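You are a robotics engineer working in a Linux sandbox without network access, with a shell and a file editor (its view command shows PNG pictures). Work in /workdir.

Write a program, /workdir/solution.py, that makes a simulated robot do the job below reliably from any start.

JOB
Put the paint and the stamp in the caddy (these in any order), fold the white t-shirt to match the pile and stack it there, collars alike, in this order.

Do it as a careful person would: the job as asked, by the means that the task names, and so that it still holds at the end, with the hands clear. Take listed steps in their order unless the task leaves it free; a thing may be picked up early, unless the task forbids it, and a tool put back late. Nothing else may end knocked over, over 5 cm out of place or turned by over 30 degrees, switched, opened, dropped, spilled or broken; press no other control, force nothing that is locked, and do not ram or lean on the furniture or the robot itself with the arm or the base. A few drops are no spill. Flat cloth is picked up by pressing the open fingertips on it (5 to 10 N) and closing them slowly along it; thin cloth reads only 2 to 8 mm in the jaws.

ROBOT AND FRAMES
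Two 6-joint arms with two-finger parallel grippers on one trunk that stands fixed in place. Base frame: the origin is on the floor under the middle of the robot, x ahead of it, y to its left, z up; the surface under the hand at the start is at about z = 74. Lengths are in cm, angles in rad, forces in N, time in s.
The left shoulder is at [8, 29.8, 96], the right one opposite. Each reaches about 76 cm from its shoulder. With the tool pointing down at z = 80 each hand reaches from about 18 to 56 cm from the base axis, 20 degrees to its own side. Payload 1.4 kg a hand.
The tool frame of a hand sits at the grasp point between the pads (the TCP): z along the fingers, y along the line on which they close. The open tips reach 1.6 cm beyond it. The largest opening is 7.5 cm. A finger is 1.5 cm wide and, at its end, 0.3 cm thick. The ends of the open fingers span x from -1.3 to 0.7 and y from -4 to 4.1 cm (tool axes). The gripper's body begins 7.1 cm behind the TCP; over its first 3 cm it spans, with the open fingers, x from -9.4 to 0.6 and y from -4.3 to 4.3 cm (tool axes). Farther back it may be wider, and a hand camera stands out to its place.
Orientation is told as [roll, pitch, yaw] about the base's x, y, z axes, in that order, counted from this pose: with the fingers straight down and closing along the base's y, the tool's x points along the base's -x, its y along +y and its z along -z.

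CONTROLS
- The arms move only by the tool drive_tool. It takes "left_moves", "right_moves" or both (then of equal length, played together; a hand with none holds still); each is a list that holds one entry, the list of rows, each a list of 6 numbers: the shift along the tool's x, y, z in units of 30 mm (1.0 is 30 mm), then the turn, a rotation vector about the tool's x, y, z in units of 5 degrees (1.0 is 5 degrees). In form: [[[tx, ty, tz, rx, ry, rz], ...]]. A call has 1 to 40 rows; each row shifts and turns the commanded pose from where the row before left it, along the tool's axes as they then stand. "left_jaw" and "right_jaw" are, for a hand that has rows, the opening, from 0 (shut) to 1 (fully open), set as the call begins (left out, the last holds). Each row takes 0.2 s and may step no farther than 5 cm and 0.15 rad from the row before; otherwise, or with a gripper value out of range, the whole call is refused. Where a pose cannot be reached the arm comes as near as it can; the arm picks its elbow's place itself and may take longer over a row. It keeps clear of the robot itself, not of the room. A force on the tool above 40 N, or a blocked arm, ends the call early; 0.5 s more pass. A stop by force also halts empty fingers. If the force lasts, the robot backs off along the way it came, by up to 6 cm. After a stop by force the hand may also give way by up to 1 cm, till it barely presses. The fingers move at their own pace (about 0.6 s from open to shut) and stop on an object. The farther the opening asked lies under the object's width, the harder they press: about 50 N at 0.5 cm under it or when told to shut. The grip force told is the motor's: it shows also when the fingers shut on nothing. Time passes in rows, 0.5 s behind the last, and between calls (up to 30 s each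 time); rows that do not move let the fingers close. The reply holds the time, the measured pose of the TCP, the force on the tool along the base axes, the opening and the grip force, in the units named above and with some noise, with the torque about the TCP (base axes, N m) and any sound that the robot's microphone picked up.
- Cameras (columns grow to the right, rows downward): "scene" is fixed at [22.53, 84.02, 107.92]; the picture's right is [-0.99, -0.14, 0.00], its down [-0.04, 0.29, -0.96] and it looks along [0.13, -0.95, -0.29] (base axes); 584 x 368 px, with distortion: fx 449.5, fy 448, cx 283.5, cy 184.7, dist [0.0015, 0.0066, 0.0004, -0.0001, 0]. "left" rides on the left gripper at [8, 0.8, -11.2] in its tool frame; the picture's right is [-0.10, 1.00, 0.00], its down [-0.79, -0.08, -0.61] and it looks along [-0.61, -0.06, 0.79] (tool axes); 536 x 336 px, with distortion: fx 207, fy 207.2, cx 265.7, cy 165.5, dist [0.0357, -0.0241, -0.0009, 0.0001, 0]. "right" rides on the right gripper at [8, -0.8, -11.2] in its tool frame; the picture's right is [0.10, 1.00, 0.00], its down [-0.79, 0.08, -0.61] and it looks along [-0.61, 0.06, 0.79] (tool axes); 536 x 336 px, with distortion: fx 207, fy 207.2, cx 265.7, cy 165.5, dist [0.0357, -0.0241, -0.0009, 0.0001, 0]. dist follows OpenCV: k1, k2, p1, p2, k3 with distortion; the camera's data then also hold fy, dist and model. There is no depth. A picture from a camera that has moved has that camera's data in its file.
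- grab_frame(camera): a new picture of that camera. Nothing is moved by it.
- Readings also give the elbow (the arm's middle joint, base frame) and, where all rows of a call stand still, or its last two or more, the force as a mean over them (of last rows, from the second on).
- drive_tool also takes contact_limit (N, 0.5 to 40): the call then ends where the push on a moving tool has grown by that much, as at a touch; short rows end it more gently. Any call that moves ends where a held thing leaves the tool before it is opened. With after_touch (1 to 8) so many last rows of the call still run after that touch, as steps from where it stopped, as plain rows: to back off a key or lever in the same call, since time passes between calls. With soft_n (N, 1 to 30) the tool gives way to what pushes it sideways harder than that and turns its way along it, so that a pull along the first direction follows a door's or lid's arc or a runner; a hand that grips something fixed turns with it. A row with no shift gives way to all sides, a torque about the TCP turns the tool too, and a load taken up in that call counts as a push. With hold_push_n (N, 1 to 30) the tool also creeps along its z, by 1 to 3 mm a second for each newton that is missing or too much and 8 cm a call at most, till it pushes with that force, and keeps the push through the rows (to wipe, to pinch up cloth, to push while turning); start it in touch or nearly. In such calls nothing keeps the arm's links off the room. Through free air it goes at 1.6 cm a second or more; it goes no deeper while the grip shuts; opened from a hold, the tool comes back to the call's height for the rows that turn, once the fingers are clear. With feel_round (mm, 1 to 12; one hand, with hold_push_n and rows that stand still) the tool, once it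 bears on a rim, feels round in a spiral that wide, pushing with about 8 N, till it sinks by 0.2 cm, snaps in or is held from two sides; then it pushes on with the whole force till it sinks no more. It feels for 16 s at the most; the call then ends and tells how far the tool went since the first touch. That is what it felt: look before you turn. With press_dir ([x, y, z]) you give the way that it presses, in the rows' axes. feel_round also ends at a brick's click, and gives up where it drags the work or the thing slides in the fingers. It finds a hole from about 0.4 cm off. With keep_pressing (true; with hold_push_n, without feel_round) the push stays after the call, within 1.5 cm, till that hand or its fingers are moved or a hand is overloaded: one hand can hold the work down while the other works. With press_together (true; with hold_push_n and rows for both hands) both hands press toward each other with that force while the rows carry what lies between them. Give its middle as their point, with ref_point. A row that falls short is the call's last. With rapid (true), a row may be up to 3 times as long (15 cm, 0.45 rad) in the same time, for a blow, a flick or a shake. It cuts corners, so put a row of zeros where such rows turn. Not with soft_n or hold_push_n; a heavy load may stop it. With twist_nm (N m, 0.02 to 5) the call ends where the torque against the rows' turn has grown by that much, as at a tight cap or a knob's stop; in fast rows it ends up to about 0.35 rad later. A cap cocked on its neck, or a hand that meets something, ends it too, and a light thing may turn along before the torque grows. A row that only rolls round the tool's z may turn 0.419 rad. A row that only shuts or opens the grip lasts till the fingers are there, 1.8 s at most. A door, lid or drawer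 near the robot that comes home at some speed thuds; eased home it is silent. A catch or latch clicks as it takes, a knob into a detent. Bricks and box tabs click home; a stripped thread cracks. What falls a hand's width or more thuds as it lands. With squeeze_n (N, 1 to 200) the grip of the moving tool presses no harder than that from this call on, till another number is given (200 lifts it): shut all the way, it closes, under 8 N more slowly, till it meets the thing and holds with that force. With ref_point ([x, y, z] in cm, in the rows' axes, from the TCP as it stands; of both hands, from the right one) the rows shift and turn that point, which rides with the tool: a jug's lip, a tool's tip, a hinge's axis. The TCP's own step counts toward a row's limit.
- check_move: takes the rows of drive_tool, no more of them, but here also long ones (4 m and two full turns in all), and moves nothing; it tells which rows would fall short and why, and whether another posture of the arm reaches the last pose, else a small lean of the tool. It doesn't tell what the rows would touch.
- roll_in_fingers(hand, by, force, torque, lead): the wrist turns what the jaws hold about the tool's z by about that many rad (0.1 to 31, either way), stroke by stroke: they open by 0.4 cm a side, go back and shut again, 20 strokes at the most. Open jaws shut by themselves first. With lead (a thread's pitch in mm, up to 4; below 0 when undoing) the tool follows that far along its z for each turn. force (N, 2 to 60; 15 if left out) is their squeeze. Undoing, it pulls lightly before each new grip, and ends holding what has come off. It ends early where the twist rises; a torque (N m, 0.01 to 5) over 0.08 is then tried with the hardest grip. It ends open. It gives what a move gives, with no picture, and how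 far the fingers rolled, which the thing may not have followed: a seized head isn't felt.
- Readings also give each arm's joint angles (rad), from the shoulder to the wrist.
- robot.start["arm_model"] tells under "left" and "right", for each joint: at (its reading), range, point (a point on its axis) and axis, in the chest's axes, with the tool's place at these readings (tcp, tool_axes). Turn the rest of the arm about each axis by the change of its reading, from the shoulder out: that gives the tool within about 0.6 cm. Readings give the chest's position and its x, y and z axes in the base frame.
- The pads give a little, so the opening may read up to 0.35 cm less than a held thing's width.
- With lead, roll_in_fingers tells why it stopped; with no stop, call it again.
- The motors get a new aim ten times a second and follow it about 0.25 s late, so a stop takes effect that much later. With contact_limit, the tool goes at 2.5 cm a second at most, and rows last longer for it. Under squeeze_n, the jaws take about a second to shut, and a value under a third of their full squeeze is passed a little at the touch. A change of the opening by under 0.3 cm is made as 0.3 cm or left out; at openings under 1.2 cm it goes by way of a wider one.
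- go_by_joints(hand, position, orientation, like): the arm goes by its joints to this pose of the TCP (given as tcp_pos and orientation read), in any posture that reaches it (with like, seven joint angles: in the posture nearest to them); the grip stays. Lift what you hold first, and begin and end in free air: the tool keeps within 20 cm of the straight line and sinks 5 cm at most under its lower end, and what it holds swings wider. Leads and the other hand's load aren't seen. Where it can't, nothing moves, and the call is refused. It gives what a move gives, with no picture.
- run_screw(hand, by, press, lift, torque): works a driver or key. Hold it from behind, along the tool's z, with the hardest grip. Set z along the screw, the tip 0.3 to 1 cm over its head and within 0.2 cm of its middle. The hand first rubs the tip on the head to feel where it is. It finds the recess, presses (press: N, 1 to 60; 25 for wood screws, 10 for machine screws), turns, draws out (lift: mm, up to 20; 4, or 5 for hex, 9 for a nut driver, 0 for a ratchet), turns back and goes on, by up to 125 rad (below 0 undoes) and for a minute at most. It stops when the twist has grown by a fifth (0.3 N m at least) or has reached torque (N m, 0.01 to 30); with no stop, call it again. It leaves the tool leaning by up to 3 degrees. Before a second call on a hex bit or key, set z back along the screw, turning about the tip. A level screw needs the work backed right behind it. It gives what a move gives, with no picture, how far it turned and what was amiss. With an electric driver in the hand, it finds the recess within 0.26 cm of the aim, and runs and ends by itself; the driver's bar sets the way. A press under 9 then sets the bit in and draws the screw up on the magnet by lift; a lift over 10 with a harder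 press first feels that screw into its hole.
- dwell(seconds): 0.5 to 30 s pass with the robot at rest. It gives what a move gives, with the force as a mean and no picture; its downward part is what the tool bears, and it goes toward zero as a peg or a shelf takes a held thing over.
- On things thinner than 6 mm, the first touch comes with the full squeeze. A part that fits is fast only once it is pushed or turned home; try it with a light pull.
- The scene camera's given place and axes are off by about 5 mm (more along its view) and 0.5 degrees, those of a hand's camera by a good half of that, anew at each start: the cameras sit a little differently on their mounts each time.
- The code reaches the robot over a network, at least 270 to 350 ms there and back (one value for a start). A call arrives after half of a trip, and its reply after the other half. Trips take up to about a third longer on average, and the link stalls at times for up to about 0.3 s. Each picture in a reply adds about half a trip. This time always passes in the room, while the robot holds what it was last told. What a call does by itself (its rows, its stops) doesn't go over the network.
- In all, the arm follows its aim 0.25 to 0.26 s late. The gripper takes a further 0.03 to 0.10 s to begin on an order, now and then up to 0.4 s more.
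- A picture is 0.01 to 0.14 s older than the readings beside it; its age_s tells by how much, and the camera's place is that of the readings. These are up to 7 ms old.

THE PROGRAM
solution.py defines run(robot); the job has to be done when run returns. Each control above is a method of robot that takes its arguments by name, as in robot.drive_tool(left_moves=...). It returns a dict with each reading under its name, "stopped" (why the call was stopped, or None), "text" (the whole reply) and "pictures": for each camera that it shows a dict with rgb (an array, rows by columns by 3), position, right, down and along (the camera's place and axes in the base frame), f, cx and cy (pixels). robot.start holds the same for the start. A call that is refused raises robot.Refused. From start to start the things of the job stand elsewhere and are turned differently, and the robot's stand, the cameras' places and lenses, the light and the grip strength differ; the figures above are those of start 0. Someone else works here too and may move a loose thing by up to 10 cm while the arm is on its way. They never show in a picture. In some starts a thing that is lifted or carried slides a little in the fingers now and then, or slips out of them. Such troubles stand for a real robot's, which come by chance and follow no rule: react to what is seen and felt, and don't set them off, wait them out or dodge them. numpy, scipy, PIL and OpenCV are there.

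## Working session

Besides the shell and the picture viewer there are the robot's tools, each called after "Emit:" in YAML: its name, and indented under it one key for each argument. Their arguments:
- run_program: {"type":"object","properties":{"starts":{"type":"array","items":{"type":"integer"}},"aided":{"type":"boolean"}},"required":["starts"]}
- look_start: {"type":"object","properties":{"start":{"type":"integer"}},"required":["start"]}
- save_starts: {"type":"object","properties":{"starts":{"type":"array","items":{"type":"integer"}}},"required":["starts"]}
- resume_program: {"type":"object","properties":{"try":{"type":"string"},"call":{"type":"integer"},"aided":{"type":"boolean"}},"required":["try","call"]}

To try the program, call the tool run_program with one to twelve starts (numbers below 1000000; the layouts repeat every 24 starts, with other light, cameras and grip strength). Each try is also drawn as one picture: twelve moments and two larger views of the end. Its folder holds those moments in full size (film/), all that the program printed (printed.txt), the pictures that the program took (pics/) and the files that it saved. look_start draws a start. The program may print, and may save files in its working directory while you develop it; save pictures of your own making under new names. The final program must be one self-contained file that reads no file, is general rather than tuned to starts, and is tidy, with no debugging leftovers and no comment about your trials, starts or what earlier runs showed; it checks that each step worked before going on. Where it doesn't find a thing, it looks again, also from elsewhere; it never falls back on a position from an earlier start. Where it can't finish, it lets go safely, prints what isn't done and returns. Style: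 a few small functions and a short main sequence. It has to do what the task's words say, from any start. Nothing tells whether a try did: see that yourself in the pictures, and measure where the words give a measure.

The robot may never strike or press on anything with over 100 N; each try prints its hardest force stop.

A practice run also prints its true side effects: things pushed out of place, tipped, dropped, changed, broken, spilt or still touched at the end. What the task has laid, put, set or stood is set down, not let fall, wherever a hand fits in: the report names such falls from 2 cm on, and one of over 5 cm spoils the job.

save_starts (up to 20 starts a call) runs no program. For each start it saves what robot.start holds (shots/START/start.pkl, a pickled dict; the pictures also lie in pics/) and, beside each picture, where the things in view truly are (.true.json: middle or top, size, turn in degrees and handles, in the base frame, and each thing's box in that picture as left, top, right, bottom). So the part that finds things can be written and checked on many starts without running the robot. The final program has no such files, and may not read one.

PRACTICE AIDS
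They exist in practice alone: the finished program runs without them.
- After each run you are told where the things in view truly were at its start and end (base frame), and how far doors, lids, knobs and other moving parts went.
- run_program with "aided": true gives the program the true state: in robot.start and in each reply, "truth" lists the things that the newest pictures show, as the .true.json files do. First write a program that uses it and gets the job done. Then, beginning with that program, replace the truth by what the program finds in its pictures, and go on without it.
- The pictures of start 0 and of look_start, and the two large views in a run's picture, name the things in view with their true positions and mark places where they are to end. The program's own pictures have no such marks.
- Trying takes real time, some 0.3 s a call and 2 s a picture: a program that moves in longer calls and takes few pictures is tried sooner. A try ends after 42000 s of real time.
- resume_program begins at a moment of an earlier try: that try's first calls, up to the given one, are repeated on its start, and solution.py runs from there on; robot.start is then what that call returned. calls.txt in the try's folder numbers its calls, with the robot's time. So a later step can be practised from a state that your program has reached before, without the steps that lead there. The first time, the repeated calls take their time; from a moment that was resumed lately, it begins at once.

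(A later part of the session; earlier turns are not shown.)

```bash
cd /workdir; ls; ls dev; ls runs | tail -20; wc -l dev/p*.py
```

```text
__pycache__
dev
pics
runs
shots
solution.py
start0
M0.pkl
M1.pkl
M17.pkl
M18.pkl
M19.pkl
M4.pkl
P0.pkl
P1.pkl
P17.pkl
P19.pkl
P4.pkl
__pycache__
ba.py
ba2.py
ba3.py
ba4.py
ba5.py
build.sh
col.py
coll.pkl
core.py
devtools.py
e1.py
e2.py
e3.py
e4.py
e5.py
err.py
lay.py
layouts.pkl
lib.py
m0.png
m1.png
m2.png
m3.png
m4.png
m5.png
mm.py
mont.py
p1_geom.py
p2_vision.py
p3_rig.py
p4_survey.py
p5_things.py
p6_stow.py
p7_cloth.py
plank.py
t1.py
t2.py
t3.py
t4.py
t5.py
t6.py
t7.py
t8.py
t9.py
tex.py
top.png
top.py
true_poses.pkl
v.png
x0_begin.py
010_start160
010_start184
010_start40
010_start64
010_start88
011_start112
011_start136
011_start16
011_start160
011_start184
011_start40
011_start64
011_start88
012_start112
012_start136
012_start16
012_start160
012_start40
012_start64
012_start88
  112 dev/p1_geom.py
  243 dev/p2_vision.py
  168 dev/p3_rig.py
   28 dev/p4_survey.py
  139 dev/p5_things.py
  136 dev/p6_stow.py
  121 dev/p7_cloth.py
   11 dev/plank.py
  958 total
```

```bash
cd /workdir/dev; cat p1_geom.py p2_vision.py
```

```text
"""Put the paint and the stamp in the caddy, then fold the white t-shirt and stack it on the pile.

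Lengths are in cm.  "World" poses lie in a frame that is calibrated on the grain of the table;
"read" poses are those that the robot reports and is steered by.
"""
import cv2
import numpy as np
from scipy import ndimage
from scipy.optimize import least_squares, minimize
from scipy.spatial import cKDTree
from scipy.spatial.transform import Rotation

HANDS = ("left", "right")
TABLE = 74.0
UP = np.array([0.0, 0.0, 1.0])


class Failed(Exception):
    """A step that could not be done."""


# ---------------------------------------------------------------- geometry and the arms

BASE = {"left": np.array([6.0, 30.0, 96.0]), "right": np.array([6.0, -30.0, 96.0])}
UPPER, FORE, WRIST, KINK = 26.4, 25.22, 7.39, 0.2403
TOOL = np.array([4.39, 0.0, 16.65])
DOWN = np.diag([-1.0, 1.0, -1.0])
TIP = 1.6


def other(hand):
    return HANDS[hand == "left"]


def unit(v):
    return np.asarray(v, float) / (np.linalg.norm(v) + 1e-12)


def way(angle):
    return np.array([np.cos(angle), np.sin(angle)])


def heading(v):
    return float(np.arctan2(v[1], v[0]))


def perp(v):
    return np.array([-v[1], v[0]])


def wrap(angle):
    return (angle + np.pi) % (2 * np.pi) - np.pi


def at(xy, height):
    return np.array([xy[0], xy[1], TABLE + height])


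def turn(vector):
    return cv2.Rodrigues(np.asarray(vector, float))[0]


def azimuth(hand, p):
    return heading(np.asarray(p)[:2] - BASE[hand][:2])


def attitude(yaw, tilt=0.0, toward=None):
    """Tool axes: fingers down and turned by yaw, their tips swung by tilt toward a heading."""
    axis = -perp(way(yaw if toward is None else toward))
    return turn(np.r_[axis, 0] * tilt) @ turn(UP * yaw) @ DOWN


def joints(hand, p, R):
    """The joint angles of a pose, and how far inside their ranges they lie."""
    w = p - R @ TOOL - BASE[hand]
    swing = heading(w)
    M = turn(-UP * swing) @ R
    side, pitch = np.arcsin(np.clip(M[1, 2], -1, 1)), np.arctan2(M[0, 2], -M[2, 2])
    r, h = np.hypot(w[0], w[1]) - 2 - WRIST * np.sin(pitch), w[2] + WRIST * np.cos(pitch)
    span = np.hypot(r, h)
    bend = np.arccos(np.clip((span ** 2 - UPPER ** 2 - FORE ** 2) / (2 * UPPER * FORE), -1, 1))
    lift = np.arctan2(r, h) - np.arctan2(FORE * np.sin(bend), UPPER + FORE * np.cos(bend))
    nod = np.pi - pitch - lift - bend - KINK
    roll = heading(np.array([-np.cos(pitch), 0, -np.sin(pitch)]) @ M)
    room = min((UPPER + FORE - span) / 12, lift + 1.536, 2.059 - lift, 2.6 - bend,
               1.536 - abs(nod), 1.536 - abs(side), 2.059 - abs(roll))
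    return np.array([swing, lift, bend, nod, side, roll]), room


def chain(hand, q):
    """Shoulder, elbow, wrist, hand and TCP of an arm, and the tool's axes."""
    swing, lift, bend, nod, side, roll = q
    pitch = np.pi - nod - lift - bend - KINK
    steps = [(2, np.pi / 2), (UPPER, lift), (FORE, lift + bend), (WRIST, np.pi - pitch)]
    Z = turn(UP * swing)
    points = BASE[hand] + np.cumsum([[n * np.sin(a), 0, n * np.cos(a)] for n, a in steps], 0) @ Z.T
    R = Z @ turn([0, -pitch, 0]) @ turn([side, 0, 0]) @ turn([0, 0, roll]) @ DOWN
    return np.vstack([points, points[-1] + R @ TOOL]), R


# Expected sizes of an arm's errors: joint offsets, sag, shift of its base, camera mount.
ERROR_SIZE = np.array([.015, .01, .01, .06, .06, .06] + [.015, .015, .015, .01] + [2.5, 2.5, 1.]
                      + [.005] * 3 + [.25] * 3)


def corrected(hand, pose, error, q=None):
    """Where a read pose truly lies, given the arm's errors."""
    q = joints(hand, *pose)[0] if q is None else q
    fore, pitch = np.sin(q[1] + q[2]), np.sin(q[1] + q[2] + q[3] + KINK)
    sag = error[6:10] * [np.sin(q[1]) + 0.6 * fore, fore, pitch, np.sin(q[5])]
    (read, read_axes), (true, true_axes) = chain(hand, q), chain(hand, q + error[:6] + np.r_[0, sag, 0])
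    return pose[0] + true[-1] - read[-1] + error[10:13], true_axes @ read_axes.T @ pose[1]


# ---------------------------------------------------------------- pictures

class View:
    """A picture of a hand camera, with the readings of both arms when it was taken."""

    def __init__(self, rig, hand, picture):
        self.rig, self.hand, self.lens = rig, hand, picture
        self.read = {h: rig.read(h) for h in HANDS}
        self.opening = rig.opening(hand)
        axes = np.column_stack([picture[k] for k in ("right", "down", "along")])
        p, R = self.read[hand]
        self.mount = R.T @ (picture["position"] - p), R.T @ axes
        self.q = joints(hand, p, R)[0]
        rgb = np.asarray(picture["rgb"], np.float32) + 4
        self.shade = np.log(rgb.mean(2))
        self.rgb = cv2.GaussianBlur(rgb, (0, 0), 0.8)
        self.clear = self.unhidden()
        self.known_hues = None

    def camera(self, error=None):
        error = self.rig.error[self.hand] if error is None else error
        p, R = corrected(self.hand, self.read[self.hand], error, self.q)
        return p + R @ (self.mount[0] + error[16:]), R @ turn(error[13:16]) @ self.mount[1]

    def pixels(self, points, camera=None, kind=np.float32):
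        """Columns and rows at which points appear; far outside the picture if they don't."""
        p, R = camera or self.camera()
        c = (points - p) @ R
        x, y = (c[..., i] / np.maximum(c[..., 2], 1e-3) for i in (0, 1))
        k1, k2, p1, p2, k3 = self.lens["dist"]
        r2 = np.minimum(x * x + y * y, 3.0)
        bulge = 1 + r2 * (k1 + r2 * (k2 + r2 * k3))
        u = self.lens["f"] * (x * bulge + 2 * p1 * x * y + p2 * (r2 + 2 * x * x)) + self.lens["cx"]
        v = self.lens["fy"] * (y * bulge + 2 * p2 * x * y + p1 * (r2 + 2 * y * y)) + self.lens["cy"]
        return [np.clip(np.where(c[..., 2] > 0.5, w, -999), -999, 1999).astype(kind) for w in (u, v)]

    def unhidden(self):
        """The pixels that show neither this hand's gripper, nor either arm, nor their shelf."""
        clear = np.ones(self.shade.shape, np.uint8)
        half = self.opening / 2
        solids = [[(x, s * (half + y), z) for x, y, z in
                   [(1, -.3, 2), (-1.6, -.3, 2), (1, .7, 2), (-1.6, .7, 2), (1.2, -.3, -7.5), (1.2, 3.6, -6.4),
                    (-9.6, -.3, -6.4), (-9.6, 3.6, -6.4)]] for s in (-1, 1)]
        solids.append([(x, y, z) for x in (1.2, -9.6) for y in (-5.4, 5.4) for z in (-6.6, -14)])
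        for solid in solids:
            outline = np.column_stack(self.pixels(np.array(solid), self.mount))
            cv2.fillConvexPoly(clear, cv2.convexHull(outline.astype(np.int32)), 0)
        camera = self.camera()
        shelf = np.stack(np.meshgrid(np.linspace(-10, 16.3, 14), np.linspace(-44, 44, 45), [79.5, 86]), -1)
        outline = np.column_stack(self.pixels(shelf.reshape(-1, 3), camera))
        outline = outline[(np.abs(outline - [268, 168]) < [480, 400]).all(1)]
        if len(outline) > 2:
            cv2.fillConvexPoly(clear, cv2.convexHull(outline.astype(np.int32)), 0)
        for hand in HANDS:
            links, R = chain(hand, joints(hand, *self.read[hand])[0])
            links = np.vstack([BASE[hand] - 10 * UP, links[:-1], links[-1] - R @ [3, 0, 4]])
            links = links[:3] if hand == self.hand else links
            for ball in np.linspace(links[:-1], links[1:], 8).reshape(-1, 3):
                depth = (ball - camera[0]) @ camera[1][:, 2]
                if depth > 7:
                    u, v = self.pixels(ball, camera)
                    stretch = np.linalg.norm(ball - camera[0]) / depth
                    cv2.circle(clear, (int(u), int(v)), int(6.5 * self.lens["f"] * min(stretch, 2) / depth), 0, -1)
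        return cv2.erode(clear, np.ones((7, 7), np.uint8), borderValue=0)

    def hues(self, cast=None):
        """Log red/green, log blue/green and log brightness, all counted from the table's."""
        if cast is None and self.known_hues is not None:
            return self.known_hues
        red, green, blue = np.log(self.rgb).transpose(2, 0, 1)
        hues = np.dstack([red - green, blue - green, np.log(self.rgb.max(2))])
        hues[..., :2] -= self.rig.cast[self.hand] if cast is None else cast
        table = hues[(np.abs(hues[..., :2]).max(-1) < 0.06) & (hues[..., 2] > 4.3), 2]
        hues[..., 2] -= np.median(table) if len(table) > 2000 else 5.2
        self.known_hues = hues if cast is None else None
        return hues

    def sample(self, image, points, camera=None):
        return cv2.remap(image.astype(np.float32), *self.pixels(points, camera), cv2.INTER_LINEAR)


def bare(hues):
    red, blue, light = np.moveaxis(hues, -1, 0)
    return (red > -0.13) & (red < 0.3) & (abs(blue - 0.33 * red) < 0.075) & (light > -1.2)


def white(hues):
    red, blue, light = np.moveaxis(hues, -1, 0)
    return (red < -0.17) & (red > -0.55) & (abs(blue + 0.09) < 0.12) & (light > -1.1)


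def yellow(hues):
    red, blue, light = np.moveaxis(hues, -1, 0)
    return (blue < -0.45) & (red < -0.28 - 0.2 * blue) & (light > -1.6)


def teal(hues):
    red, blue, light = np.moveaxis(hues, -1, 0)
    return (red < -0.75) & (blue > -0.1) & (light > -1.8)


def scarlet(hues):
    red, blue, light = np.moveaxis(hues, -1, 0)
    return (red > 0.5) & (blue < 0.55) & (light > -0.7)


def wooden(hues):
    red, blue, light = np.moveaxis(hues, -1, 0)
    return (blue < -0.24) & (red > -0.28 - 0.2 * blue) & (red < 0.45) & (light > -1.1)


def colour_cast(views):
    """The table's hue in a camera: the reddest of the commonest hues."""
    hues = np.vstack([v.hues(cast=0.0)[(v.clear > 0) & (v.rgb.max(2) > 66)] for v in views])
    edges = np.arange(-0.8, 1.2, 0.02)
    count = ndimage.gaussian_filter(np.histogram2d(hues[:, 0], hues[:, 1], (edges, edges))[0], 1)
    peaks = np.argwhere((count == ndimage.maximum_filter(count, 7)) & (count > 0.15 * count.max()))
    return edges[peaks[np.argmax(peaks.sum(1))]] + 0.01


class Grid:
    """A raster on the table: rows run along x, columns along y."""

    def __init__(self, low, high, cell):
        self.low, self.cell = np.asarray(low, float), cell
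        axes = [np.arange(a, b, cell) for a, b in zip(low, high)]
        self.xy = np.stack(np.meshgrid(*axes, indexing="ij"), -1)

    def points(self, height=0.0):
        return np.dstack([self.xy, np.full(self.xy.shape[:2], TABLE + height)])

    def place(self, index):
        return self.low + np.asarray(index) * self.cell

    def value(self, image, xy):
        index = np.moveaxis((np.asarray(xy, float) - self.low) / self.cell, -1, 0)
        flat = ndimage.map_coordinates(image.astype(np.float32), index.reshape(2, -1), order=1)
        return flat.reshape(index.shape[1:])

    def disc(self, radius):
        size = 2 * int(round(radius / self.cell)) + 1
        return cv2.getStructuringElement(cv2.MORPH_ELLIPSE, (size, size))

    def opened(self, mask, radius):
        return cv2.morphologyEx(mask.astype(np.uint8), cv2.MORPH_OPEN, self.disc(radius)) > 0

    def closed(self, mask, radius):
        return cv2.morphologyEx(mask.astype(np.uint8), cv2.MORPH_CLOSE, self.disc(radius)) > 0

    def distance(self, mask):
        """Distance to the outline of a mask: negative inside it."""
        return (ndimage.distance_transform_edt(~mask) - ndimage.distance_transform_edt(mask)) * self.cell


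def largest(mask):
    labels, count = ndimage.label(mask)
    return labels == 1 + np.argmax(np.bincount(labels.ravel())[1:]) if count else mask


def from_above(views, grid, height):
    """The hues on a level plane, each from the view that shows it best, and how well (0: not at all)."""
    points = grid.points(height)
    best, hues = np.zeros(points.shape[:2], np.float32), np.zeros(points.shape, np.float32)
    for view in views:
        camera = view.camera()
        ray = points - camera[0]
        worth = (view.sample(view.clear, points, camera) > 0.99) * ray[..., 2] ** 2 / (ray ** 2).sum(-1) ** 1.5
        seen = view.sample(view.hues(), points, camera)
        better = (worth > best) & (seen[..., 2] > -1.8)
        hues[better], best[better] = seen[better], worth[better]
    return hues, best


# ---------------------------------------------------------------- calibration on the table's grain

def grain(view, grid):
    """The table's fine grain as a view shows it from above, and where it does."""
    points, camera = grid.points(), view.camera()
    usable = cv2.erode((bare(view.hues()) & (view.clear > 0)).astype(np.uint8), np.ones((5, 5), np.uint8))
    steep = np.linalg.norm(points - camera[0], axis=-1) < 2.2 * (camera[0][2] - TABLE)
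    mask = ((view.sample(usable, points, camera) > 0.99) & steep).astype(np.float32)

    def mean(image, sigma):
        return cv2.GaussianBlur(image * mask, (0, 0), sigma) / (cv2.GaussianBlur(mask, (0, 0), sigma) + 1e-3)

    shade = view.sample(view.shade, points, camera)
    fine = cv2.GaussianBlur((shade - mean(shade, 3)) * mask, (0, 0), 0.7)
    return fine / (np.sqrt(mean(fine ** 2, 6)) + 1e-3) * mask, cv2.blur(mask, (25, 25))


def matches(first, second, search):
    """Raster places of patches of grain in one view, and where they lie in another."""
    (a, a_cover), (b, b_cover), half = first, second, 12
    found = []
    for i, j in np.argwhere((a_cover[::16, ::16] > 0.95) & (b_cover[::16, ::16] > 0.7)) * 16:
        reach = half + search
        if min(i, j, a.shape[0] - 1 - i, a.shape[1] - 1 - j) < reach:
            continue
        fit = cv2.matchTemplate(b[i - reach:i + reach + 1, j - reach:j + reach + 1],
                                a[i - half:i + half + 1, j - half:j + half + 1], cv2.TM_CCORR)
        r, c = np.unravel_index(np.argmax(fit), fit.shape)
        if 0 < min(r, c) and max(r, c) < 2 * search and fit[r, c] > 0.3 * (2 * half + 1) ** 2:
            peak = [(up - down) / (2 * (2 * fit[r, c] - up - down))
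                    for down, up in (fit[[r - 1, r + 1], c], fit[r, [c - 1, c + 1]])]
            found.append([i, j, i + r - search + peak[0], j + c - search + peak[1]])
    found = np.array(found).reshape(-1, 4)
    if len(found) < 9:
        return found[:0]
    agreed = cv2.findHomography(found[:, :2], found[:, 2:], cv2.RANSAC, 1.2)[1].ravel() > 0
    return found[agreed] if agreed.sum() >= 9 else found[:0]


def calibrate(rig, views, search):
    """Fit the errors of both arms so that all views agree on the grain; return what is left over."""
    grid = Grid((-5, -90), (95, 70), 0.25)
    grains, cameras = [grain(v, grid) for v in views], [v.camera() for v in views]
    pairs, rays = [], []
    for i in range(len(views)):
        for j in range(i):
            found = matches(grains[i], grains[j], int(search / grid.cell))
            for match in found[::max(1, len(found) // 12)]:
                pairs.append((i, j))
                rays.append([(at(grid.place(index), 0) - cameras[k][0]) @ cameras[k][1]
                             for k, index in ((i, match[:2]), (j, match[2:]))])
    pairs, rays = np.array(pairs).reshape(-1, 2), np.array(rays)
    sides = np.array([HANDS.index(v.hand) for v in views])
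    if len(pairs) < 100 or np.count_nonzero(sides[pairs[:, 0]] != sides[pairs[:, 1]]) < 20:
        return np.inf

    def misfit(x):
        errors = dict(zip(HANDS, x.reshape(2, -1) * ERROR_SIZE))
        p, R = map(np.array, zip(*[v.camera(errors[v.hand]) for v in views]))
        d = np.einsum("nkij,nkj->nki", R[pairs], rays)
        spots = p[pairs][..., :2] + d[..., :2] * ((TABLE - p[pairs][..., 2]) / d[..., 2])[..., None]
        rest = [corrected(h, (BASE[h] + [35, 0, -12], DOWN), errors[h])[0] - BASE[h] - [35, 0, -12] for h in HANDS]
        return np.r_[(spots[:, 0] - spots[:, 1]).ravel() / 0.5, x, np.ravel(rest) / 0.5]

    x = np.concatenate([rig.error[h] / ERROR_SIZE for h in HANDS])
    fit = least_squares(misfit, x, loss="soft_l1", max_nfev=15)
    rig.error = dict(zip(HANDS, fit.x.reshape(2, -1) * ERROR_SIZE))
    return 0.5 * np.median(np.linalg.norm(fit.fun[:2 * len(pairs)].reshape(-1, 2), axis=1))
```

```bash
cd /workdir/dev; cat p3_rig.py p4_survey.py
```

```text
# ---------------------------------------------------------------- moving

# Balls that cover a shut gripper, its camera and the wrist: x, y, z in the tool's axes, and radius.
GRIPPER = np.array([(x, side * y, z, r) for side in (-1, 1) for x, y, z, r in
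                    [(-0.3, 0.1, 0.9, 0.7), (-1.4, 0.3, -1.4, 1.6), (-3.5, 0.7, -3.6, 2.2), (-0.8, 0.7, -4.2, 1.8),
                     (-6.8, 1.2, -6.5, 2.8), (-1.5, 1.2, -6.8, 2.6)]]
                   + [(-4.4, 0, -10.5, 5.6), (8, 0, -11.6, 3.3), (-4.4, 0, -17, 4.5)])


class Rig:
    """The robot, steered by world poses: pairs of a TCP and the tool's axes."""

    def __init__(self, robot):
        self.robot, self.now = robot, robot.start
        self.error = {h: np.zeros(len(ERROR_SIZE)) for h in HANDS}
        self.cast = {h: np.zeros(2) for h in HANDS}
        self.aim = {h: self.read(h) for h in HANDS}
        self.obstacles = {}

    def read(self, hand):
        R = Rotation.from_euler("xyz", self.now[hand + "_orientation"]).as_matrix() @ DOWN
        return np.array(self.now[hand + "_tcp_pos"], float), R

    def pose(self, hand):
        return corrected(hand, self.read(hand), self.error[hand])

    def opening(self, hand):
        return self.now[hand + "_opening"]

    def as_read(self, hand, pose):
        p, R = pose
        for _ in range(3):
            q, Q = corrected(hand, (p, R), self.error[hand])
            p, R = p + pose[0] - q, pose[1] @ Q.T @ R
        return p, R

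    def room(self, hand, pose, opening=4.5):
        """Above zero where the arm can take a pose, clear of its shelf, the table and the things on it."""
        p, R = corrected(hand, pose, self.error[hand])
        room = joints(hand, 2 * pose[0] - p, pose[1] @ R.T @ pose[1])[1]
        balls = pose[0] + (GRIPPER[:, :3] + np.sign(GRIPPER[:, :3]) * [0, opening / 2, 0]) @ pose[1].T
        x, y, z = balls.T
        gaps = np.minimum(np.linalg.norm(np.maximum([x - 16.5, abs(y) - 44, z - 86], 0), axis=0),
                          np.where(GRIPPER[:, 2] < -4, z - TABLE, np.inf))
        for posts in self.obstacles.values():
            aside = np.linalg.norm(balls[:, None, :2] - posts[:, :2], axis=-1) - posts[:, 2]
            gaps = np.minimum(gaps, np.hypot(np.maximum(aside, 0), np.maximum(z[:, None] - TABLE - posts[:, 3], 0)).min(1))
        return min(room, (gaps - GRIPPER[:, 3]).min() / 10)

    def look(self, hand):
        return View(self, hand, self.robot.grab_frame(camera=hand)["pictures"][hand])

    def drive(self, paths, jaws=None, pressing=False, **options):
        """Play lists of read poses, one row for each; tell whether they ran to their end."""
        count = max(map(len, paths.values()))
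        options.update({h + "_jaw": float(np.clip(width / 7.5, 0, 1)) for h, width in (jaws or {}).items()})
        for first in range(0, count, 40):
            for hand, path in paths.items():
                rows = []
                for k in range(first, min(first + 40, count)):
                    (p, R), (q, Q) = self.aim[hand], path[min(k, len(path) - 1)]
                    spin = Rotation.from_matrix(R.T @ Q).as_rotvec(degrees=True)
                    rows.append(np.r_[R.T @ (q - p) / 3, spin / 5].tolist())
                    self.aim[hand] = q, Q
                options[hand + "_moves"] = [rows]
            self.now = self.robot.drive_tool(**options)
            whole = not self.now["stopped"] and "out of reach" not in self.now["text"]
            for hand in paths:
                if not whole or "hold_push_n" in options:
                    self.aim[hand] = self.read(hand)
                elif not pressing:
                    self.aim[hand] = between(self.aim[hand], self.read(hand), 0.4)
            if not whole:
                return False
        return True

    def move(self, goals, step=3.0, swing=0.12, hold=0, **options):
        """Take hands in step through their lists of world poses, along straight lines."""
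        legs = {h: [self.aim[h]] + [self.as_read(h, pose) for pose in poses] for h, poses in goals.items()}
        paths = {h: [] for h in goals}
        for k in range(min(map(len, legs.values())) - 1):
            rows = max(rows_for(leg[k], leg[k + 1], step, swing) for leg in legs.values())
            for hand, leg in legs.items():
                paths[hand] += [between(leg[k], leg[k + 1], (i + 1) / rows) for i in range(rows)]
        return self.drive({h: path + path[-1:] * hold for h, path in paths.items()}, **options)

    def travel(self, goals, height=13.0, **options):
        """Take empty hands to world poses by their joints, over whatever stands on the table."""
        paths = {}
        for hand, goal in goals.items():
            stops = [self.aim[hand], self.as_read(hand, goal)]
            for end, where in ((stops[0], 1), (stops[-1], -1)):
                if end[0][2] < TABLE + height and np.linalg.norm((stops[0][0] - stops[-1][0])[:2]) > 3:
                    stops.insert(where, raised(hand, end, TABLE + height))
            paths[hand] = sum((by_joints(hand, a, b) for a, b in zip(stops, stops[1:])), [])
        return self.drive(paths, **options)

    def settle(self, goals, within=0.25):
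        """Make up for what friction holds the hands back by."""
        for _ in range(2):
            off = {h: [goal] for h, goal in goals.items() if np.linalg.norm(self.pose(h)[0] - goal[0]) > within}
            if not off:
                return
            self.aim.update({h: self.read(h) for h in off})
            self.move(off)

    def grip(self, jaws, rows=3, **options):
        return self.drive({h: [self.aim[h]] * rows for h in jaws}, jaws, pressing=True, **options)


def between(a, b, share):
    spin = Rotation.from_matrix(a[1].T @ b[1]).as_rotvec()
    return a[0] + share * (b[0] - a[0]), a[1] @ turn(share * spin)


def rows_for(a, b, step, swing):
    angle = Rotation.from_matrix(a[1].T @ b[1]).magnitude()
    return max(1, int(np.ceil(max(np.linalg.norm(b[0] - a[0]) / step, angle / swing))))


def raised(hand, pose, z):
    """A pose straight above another, leaning outward as far as the arm needs for it."""
    p = np.array([*pose[0][:2], z])
    axis = np.r_[-perp(way(azimuth(hand, p))), 0]
    poses = [(p, turn(axis * lean) @ pose[1]) for lean in np.arange(0, 0.9, 0.05)]
    return next((pose for pose in poses if joints(hand, *pose)[1] > 0.03), poses[-1])


def by_joints(hand, a, b):
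    """Rows from one pose to another along which the joints turn evenly."""
    qa, qb = joints(hand, *a)[0], joints(hand, *b)[0]
    if rows_for(a, b, 20, 0.5) == 1:
        rows = rows_for(a, b, 4, 0.14)
        return [between(a, b, (i + 1) / rows) for i in range(rows)]
    for rows in range(rows_for(a, b, 4.5, 0.14), 200):
        path = [a] + [(p[-1], R) for p, R in (chain(hand, q) for q in np.linspace(qa, qb, rows + 1)[1:-1])] + [b]
        path = [(np.array([*p[:2], max(p[2], min(a[0][2], b[0][2]))]), R) for p, R in path]
        if all(rows_for(s, t, 4.8, 0.145) == 1 for s, t in zip(path, path[1:])):
            return path[1:]
    raise Failed("no way for the arm")


def outlook(hand, swing, radius, height, yaw=0.0, tilt=0.0):
    """A pose given round an arm's base, in degrees that count toward the robot's middle."""
    swing, yaw = np.radians([swing, swing + yaw]) * (1 if hand == "right" else -1)
    return at(BASE[hand][:2] + radius * way(swing), height), attitude(yaw, np.radians(tilt), swing)


def vantage(rig, hand, xy, distance=32.0, twist=0.0):
    """The pose from which a hand's camera looks most steeply down on a place, or None."""
    bearing = azimuth(hand, xy)
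    for tilt in np.arange(-0.3, 1.0, 0.08):
        for share in (1.0, 0.85):
            R = attitude(bearing + twist, tilt, bearing)
            p = at(xy, 0) - R @ (distance * share * np.array([-0.29, 0, 0.96]) + [8, 0, -11.2])
            if p[2] > TABLE + 12.5 and rig.room(hand, (p, R), 7.5) > 0.04:
                return p, R
    return None


def nearer(xy):
    return "left" if xy[1] > 0 else "right"


def parked(hand):
    return outlook(hand, -10 if hand == "left" else -35, 24, 26)


# ---------------------------------------------------------------- the first look round

TOUR = [(-10, 30, 27, 0, 0), (5, 44, 19, -55, 3), (20, 57, 17, 0, 30), (30, 45, 15, 65, 5),
        (35, 30, 27, 0, 0), (52, 50, 15, -30, 12), (55, 36, 25, -65, 0), (45, 33, 16, 20, -15)]
WIDE_TOUR = [(-30, 43, 20, 50, 2), (-45, 30, 27, 0, 0), (-80, 34, 25, 0, 0)]


def tour(rig):
    """Pictures of the whole table, from both hands."""
    views = []
    rig.travel({h: parked(h) for h in HANDS}, jaws={h: 7.5 for h in HANDS})
    for hand in HANDS:
        for stop in TOUR[::-1] + WIDE_TOUR if hand == "right" else TOUR:
            rig.travel({hand: outlook(hand, *stop)})
            views.append(rig.look(hand))
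        rig.travel({hand: parked(hand)})
    return views


def survey(rig):
    """Look the table over and calibrate both arms on these pictures."""
    views = tour(rig)
    rig.cast = {h: colour_cast([v for v in views if v.hand == h]) for h in HANDS}
    for search in (5.5, 2.5):
        left_over = calibrate(rig, views, search)
    return views, left_over
```

```bash
cd /workdir/dev; cat p5_things.py p6_stow.py
```

```text
# ---------------------------------------------------------------- finding the rigid things

def rounded_box(half_length, half_width, corner, height):
    arcs = np.arange(0.1, 6.3, np.pi / 12)
    outline = np.sign(way(arcs).T) * [half_length - corner, half_width - corner] + corner * way(arcs).T
    return np.column_stack([outline, np.full(len(arcs), height)])


def turned_shape(*rings):
    return np.vstack([rounded_box(radius, radius, radius, height) for radius, height in rings])


class Kind:
    """What a thing looks like: its colour, the hull of its coloured parts, its half width and height."""

    def __init__(self, name, colour, hull, radius, height, loose=False):
        self.name, self.colour, self.hull = name, colour, hull
        self.radius, self.height, self.loose = radius, height, loose


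PAINT = Kind("paint", scarlet, turned_shape((1.5, 0), (1.5, 5.2), (1.1, 5.8)), 1.5, 9.4, loose=True)
STAMP = Kind("stamp", wooden, turned_shape((1.9, 0), (1.9, 1.3), (1.4, 5), (0.8, 6.1)), 1.9, 6.2, loose=True)
CADDY = Kind("caddy", teal, np.vstack([rounded_box(6.3, 4.05, 1, 0), rounded_box(6.5, 4.25, 1, 3.5)]), 4.25, 3.5)
PILE = Kind("pile", yellow, np.vstack([rounded_box(11.5, 9.5, 0.7, h) for h in (0.3, 3.9)]), 9.5, 4.2)


class Thing:
    """A rigid thing where it was seen: the middle of its footprint and the heading of its long side."""

    def __init__(self, kind, place, lying=False):
        self.kind, self.xy, self.yaw, self.lying = kind, np.array(place[:2]), place[2], lying
        self.stretch = np.array([*place[3:], 1, 1, 1])[:3]
        self.misfit = np.inf

    def hull(self):
        points = self.kind.hull * self.stretch
        if self.lying:
            points = (points - 3.1 * UP) @ turn([0, -np.pi / 2, 0]) + self.kind.radius * UP
        return points @ turn(-UP * self.yaw) + at(self.xy, 0)

    def posts(self):
        """Upright cylinders (x, y, radius, height) that stand for it as an obstacle."""
        kind = self.kind
        if not kind.loose:
            length, width = np.abs(kind.hull[:, :2]).max(0) - 2
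            posts = [(a, b, 2.1, kind.height) for a in np.linspace(-length, length, 5) for b in (-width, 0, width)]
        elif self.lying:
            posts = [(a, 0, kind.radius if a < 2 else 0.8, 2 * kind.radius) for a in (-1.4, 1.4, kind.height - 3.9)]
        else:
            posts = [(0, 0, kind.radius, kind.height)]
        return np.array([(*(self.xy + a * way(self.yaw) + b * perp(way(self.yaw))), r, h) for a, b, r, h in posts])


def coloured(view, kind):
    """The pixels that may show a kind: the print on the pile and the stamp's red rubber don't count."""
    hues = view.hues()
    mask = kind.colour(hues) * view.clear
    if kind.loose:
        mask = mask * (cv2.blur(1.0 * yellow(hues), (25, 25)) < 0.2)
    if kind is PAINT:
        labels = cv2.connectedComponents(mask)[1]
        rims = cv2.dilate(labels.astype(np.uint16), np.ones((9, 9))) * (labels == 0)
        wood, rim = (np.bincount(rims.ravel(), w.ravel(), labels.max() + 1) for w in (wooden(hues), rims > 0))
        mask = mask * (wood < 0.25 * rim + 1)[labels]
    return mask


def likely_place(views, kind, table):
    """Where most views show the colour of a kind, with little of it round about."""
    grid, height, votes, count = table.grid, min(0.6 * kind.height, 4.5), 0.0, 0.3
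    for view in views:
        eye = view.camera()[0]
        behind = eye[:2] + (grid.xy - eye[:2]) * (eye[2] - TABLE) / (eye[2] - TABLE - height)
        on_table = grid.value(table.inside, behind) > 0.5
        votes = votes + on_table * view.sample(coloured(view, kind), grid.points(height))
        count = count + on_table * view.sample(view.clear, grid.points(height))
    near, round_about = (cv2.GaussianBlur(votes / count, (0, 0), k * kind.radius / grid.cell) for k in (0.6, 2.5))
    score = near - round_about
    return grid.place(np.unravel_index(np.argmax(score), score.shape)) if score.max() > 0.08 else None


def tangents(view, kind, xy):
    """Directions in the picture and how far the thing near xy reaches along them, where its edge is in sight."""
    hues, mask = view.hues(), coloured(view, kind)
    reach = 4.5 if kind.loose else kind.radius
    near = np.column_stack(view.pixels(turned_shape((reach, 0), (reach, min(kind.height, 6))) + at(xy, 0)))
    if np.abs(near).max() >= 999:
        return None
    region = cv2.fillConvexPoly(np.zeros_like(mask), cv2.convexHull(near.astype(np.int32)), 1) > 0
    labels = cv2.connectedComponents(mask)[1]
    within = np.bincount(labels[region], minlength=labels.max() + 1) * (np.arange(labels.max() + 1) > 0)
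    keep = (within > max(6, 0.02 * within.max())) & (within > (0.5 if kind.loose else 0) * np.bincount(labels.ravel()))
    pixels = np.argwhere(keep[labels])[:, ::-1]
    if not len(pixels):
        return None
    hidden = (view.clear == 0) | (hues[..., 2] < -1.9)
    hidden = cv2.dilate(hidden.astype(np.uint8), np.ones((7, 7))) > 0
    corners = cv2.convexHull(pixels.astype(np.int32))[:, 0]
    directions = way(np.arange(24) * np.pi / 12).T
    ends = corners[np.argmax(corners @ directions.T, 0)]
    seen = ~hidden[ends[:, 1], ends[:, 0]]
    return (directions[seen], (ends * directions).sum(1)[seen] + 0.5) if seen.sum() >= 5 else None


def find(views, kind, table):
    """The place at which a kind's hull fits its outline in the views best; None if it isn't in sight."""
    xy = likely_place(views, kind, table)
    sights = [(v, v.camera(), tangents(v, kind, xy)) for v in views] if xy is not None else []
    sights = [s for s in sights if s[2] is not None]
    if not sights:
        return None

    def misfit(place, lying):
        hull = Thing(kind, place, lying).hull()
        gaps = [((np.column_stack(view.pixels(hull, camera, float)) @ directions.T).max(0) - ends) / 207
                * min(np.linalg.norm(hull[0] - camera[0]), 30) for view, camera, (directions, ends) in sights]
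        return np.concatenate(gaps + [np.array(place[3:]) - 1])

    starts = [(yaw, bool(kind.loose)) for yaw in np.arange(0, 6, 1.57) / (1 if kind.loose else 2)]
    found = []
    for yaw, lying in [(0.0, False)] * bool(kind.loose) + starts:
        fit = least_squares(misfit, [*xy, yaw] + [1, 1, 1] * (kind is PILE), args=(lying,), loss="soft_l1",
                            f_scale=0.2, max_nfev=25, ftol=1e-3)
        found.append(Thing(kind, fit.x, lying))
        found[-1].misfit = np.mean(np.minimum(np.abs(fit.fun), 1.5)) + 0.08 * lying
    return min(found, key=lambda thing: thing.misfit)


class Table:
    """The table top as far as it was seen: how far inside its edge each place lies."""

    def __init__(self, views):
        self.grid = Grid((-15, -90), (90, 65), 0.5)
        hues, seen = from_above(views, self.grid, 0)
        cells = np.argwhere(largest(self.grid.opened(bare(hues) & (seen > 0), 1.5)))
        top = cv2.fillConvexPoly(np.zeros(seen.shape, np.uint8), cv2.convexHull(cells[:, ::-1].astype(np.int32)), 1)
        self.inside = -self.grid.distance(np.pad(top[1:-1, 1:-1], 1) > 0)


# ---------------------------------------------------------------- the paint and the stamp

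def look_at(rig, xy, twists=(-0.6, 0.6)):
    """Pictures of a place from above, taken by the nearer hand."""
    hand, views = nearer(xy), []
    for twist in twists:
        pose = vantage(rig, hand, xy, twist=twist)
        if pose is not None:
            rig.travel({hand: pose, other(hand): parked(other(hand))}, jaws={hand: 7.5})
            views.append(rig.look(hand))
    return views


def locate(rig, table, kind, near=None):
    """Look for a thing near a place, then all over the table, and note it as an obstacle."""
    for attempt in range(4):
        if near is None:
            thing = find(tour(rig), kind, table)
        else:
            thing = find(look_at(rig, near), kind, table)
            if thing and thing.misfit < 0.6 and np.linalg.norm(thing.xy - near) < (5 if attempt < 2 else 15):
                rig.obstacles[kind.name] = thing.posts()
                return thing
        near = thing.xy if thing else None
    raise Failed(f"the {kind.name} was not found")


def margin_in(caddy, thing):
    """How far a thing stays from the caddy's walls, on their inside."""
    posts = thing.posts()
    inside = np.abs((posts[:, :2] - caddy.xy) @ turn(UP * caddy.yaw)[:2, :2])
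    return ([6.0, 3.8] - inside - posts[:, 2:3]).min()


def berth(caddy, thing, stowed):
    """The thing as it is to end in the caddy: clear of the walls and of what is there, and toward an end."""
    def worth(goal):
        gaps = [np.linalg.norm(a[:2] - b[:2]) - a[2] - b[2] for a in goal.posts() for t in stowed for b in t.posts()]
        return min([margin_in(caddy, goal), 1.2] + [0.5 * gap for gap in gaps]) + 0.02 * np.linalg.norm(goal.xy - caddy.xy)

    yaw = caddy.yaw + np.pi * (np.cos(caddy.yaw - thing.yaw) < 0)
    spots = [caddy.xy + a * way(yaw) + b * perp(way(yaw)) for a in np.arange(-3.6, 3.7, 0.3) for b in np.arange(-1.5, 1.6, 0.5)]
    return max((Thing(thing.kind, [*xy, yaw], thing.lying) for xy in spots), key=worth)


def holds_for(rig, thing, goal):
    """The hand, and its poses at the thing and at its goal, that leave the most room."""
    height = thing.kind.radius + 0.3 if thing.lying else 4.7
    plans = []
    for hand in HANDS:
        for tilt in np.arange(0, 0.85, 0.14):
            def worth(xy, yaw):
                poses = [(at(xy, height + lift), attitude(yaw, tilt)) for lift in (0.4, 7)]
                return min(0.15, *[rig.room(hand, pose, 5.5) for pose in poses]) - 0.02 * abs(wrap(yaw - azimuth(hand, xy)))

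            if thing.lying:
                yaws = max([(thing.yaw + k, goal.yaw + k) for k in (0, np.pi)],
                           key=lambda pair: min(worth(thing.xy, pair[0]), worth(goal.xy, pair[1])))
            else:
                yaws = [max(azimuth(hand, t.xy) + np.arange(-1.5, 1.6, 0.5), key=lambda yaw: worth(t.xy, yaw))
                        for t in (thing, goal)]
            room = min(worth(thing.xy, yaws[0]), worth(goal.xy, yaws[1]))
            plans.append((room - 0.05 * tilt, hand, height, tilt, yaws))
    return max(plans, key=lambda plan: plan[0])[1:]


def carry(rig, hand, thing, goal, height, tilt, yaws):
    """Take a held thing to above its goal, no higher than what stands in the way asks for."""
    posts = np.vstack(list(rig.obstacles.values()))
    ends = [wrap(yaw - azimuth(hand, t.xy)) + azimuth(hand, t.xy) for yaw, t in zip(yaws, (thing, goal))]
    poses = []
    for share in np.linspace(0, 1, 2 + int(np.linalg.norm(goal.xy - thing.xy) / 3)):
        xy, R = thing.xy + share * (goal.xy - thing.xy), attitude(ends[0] + share * (ends[1] - ends[0]), tilt)
        near = np.linalg.norm(posts[:, :2] - xy, axis=1) - posts[:, 2] < 10
        poses.append((at(xy, height + 1.8 + posts[near, 3].max(initial=0)), R))
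    return rig.move({hand: poses}, step=3.5)


def pick_up(rig, hand, thing, height, R):
    """Look once more from just above a thing and take it; false if it has moved or isn't held."""
    rig.travel({hand: (at(thing.xy, 13), R), other(hand): parked(other(hand))}, jaws={hand: 7.5})
    seen = find([rig.look(hand)], thing.kind, rig.table)
    if not seen or np.linalg.norm(seen.xy - thing.xy) > 2 or seen.misfit > 0.6:
        return False
    thing.xy = (thing.xy + seen.xy) / 2
    grasp = at(thing.xy, height), R
    if not rig.move({hand: [(at(thing.xy, 13), R), grasp]}, step=2, jaws={hand: 6.2}):
        return False
    rig.settle({hand: grasp}, 0.4)
    rig.grip({hand: 0}, rows=6, squeeze_n=16)
    return 1.6 < rig.opening(hand) < 4.3


def put_in_caddy(rig, thing, caddy, stowed):
    """One go at taking a thing to the caddy and setting it down in it."""
    goal = berth(caddy, thing, stowed)
    del rig.obstacles[thing.kind.name]
    walls = rig.obstacles.pop("caddy")
    hand, height, tilt, yaws = holds_for(rig, thing, goal)
    rig.obstacles["caddy"] = walls
    held = pick_up(rig, hand, thing, height, attitude(yaws[0], tilt))
    width = rig.opening(hand)
    for _ in range(3):
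        if not (held and carry(rig, hand, thing, goal, height, tilt, yaws) and rig.opening(hand) > 1.4):
            break
        seen = find([rig.look(hand)], CADDY, rig.table)
        if seen and seen.misfit < 0.6 and np.linalg.norm(seen.xy - caddy.xy) > 1.5:
            thing.xy, yaws[0], caddy = goal.xy, yaws[1], seen
            goal = berth(caddy, thing, [])
            continue
        R = attitude(yaws[1], tilt)
        rig.settle({hand: (at(goal.xy, rig.pose(hand)[0][2] - TABLE), R)}, 0.3)
        rig.move({hand: [(at(goal.xy, height + 1.5), R)]}, step=1.5)
        rig.move({hand: [(at(goal.xy, height - 0.1), R)]}, step=0.6, pressing=True)
        break
    rig.grip({hand: min(width + 1.6, 7.5)}, squeeze_n=200)
    p, R = rig.pose(hand)
    rig.move({hand: [(at(p, 13.5), R)]}, step=2.5)
    return p[:2]


def stow(rig, things):
    """Put the stamp and the paint in the caddy, and see that they are in it."""
    for _ in range(8):
        caddy = things[CADDY]
        stowed = [things[k] for k in (STAMP, PAINT) if margin_in(caddy, things[k]) > -1.5]
        waiting = [things[k] for k in (STAMP, PAINT) if things[k] not in stowed]
        if not waiting:
            return
        kind = waiting[0].kind
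        place = put_in_caddy(rig, waiting[0], caddy, stowed)
        things[kind] = locate(rig, rig.table, kind, place)
        things[CADDY] = locate(rig, rig.table, CADDY, caddy.xy)
    raise Failed("the paint and the stamp are not both in the caddy")
```

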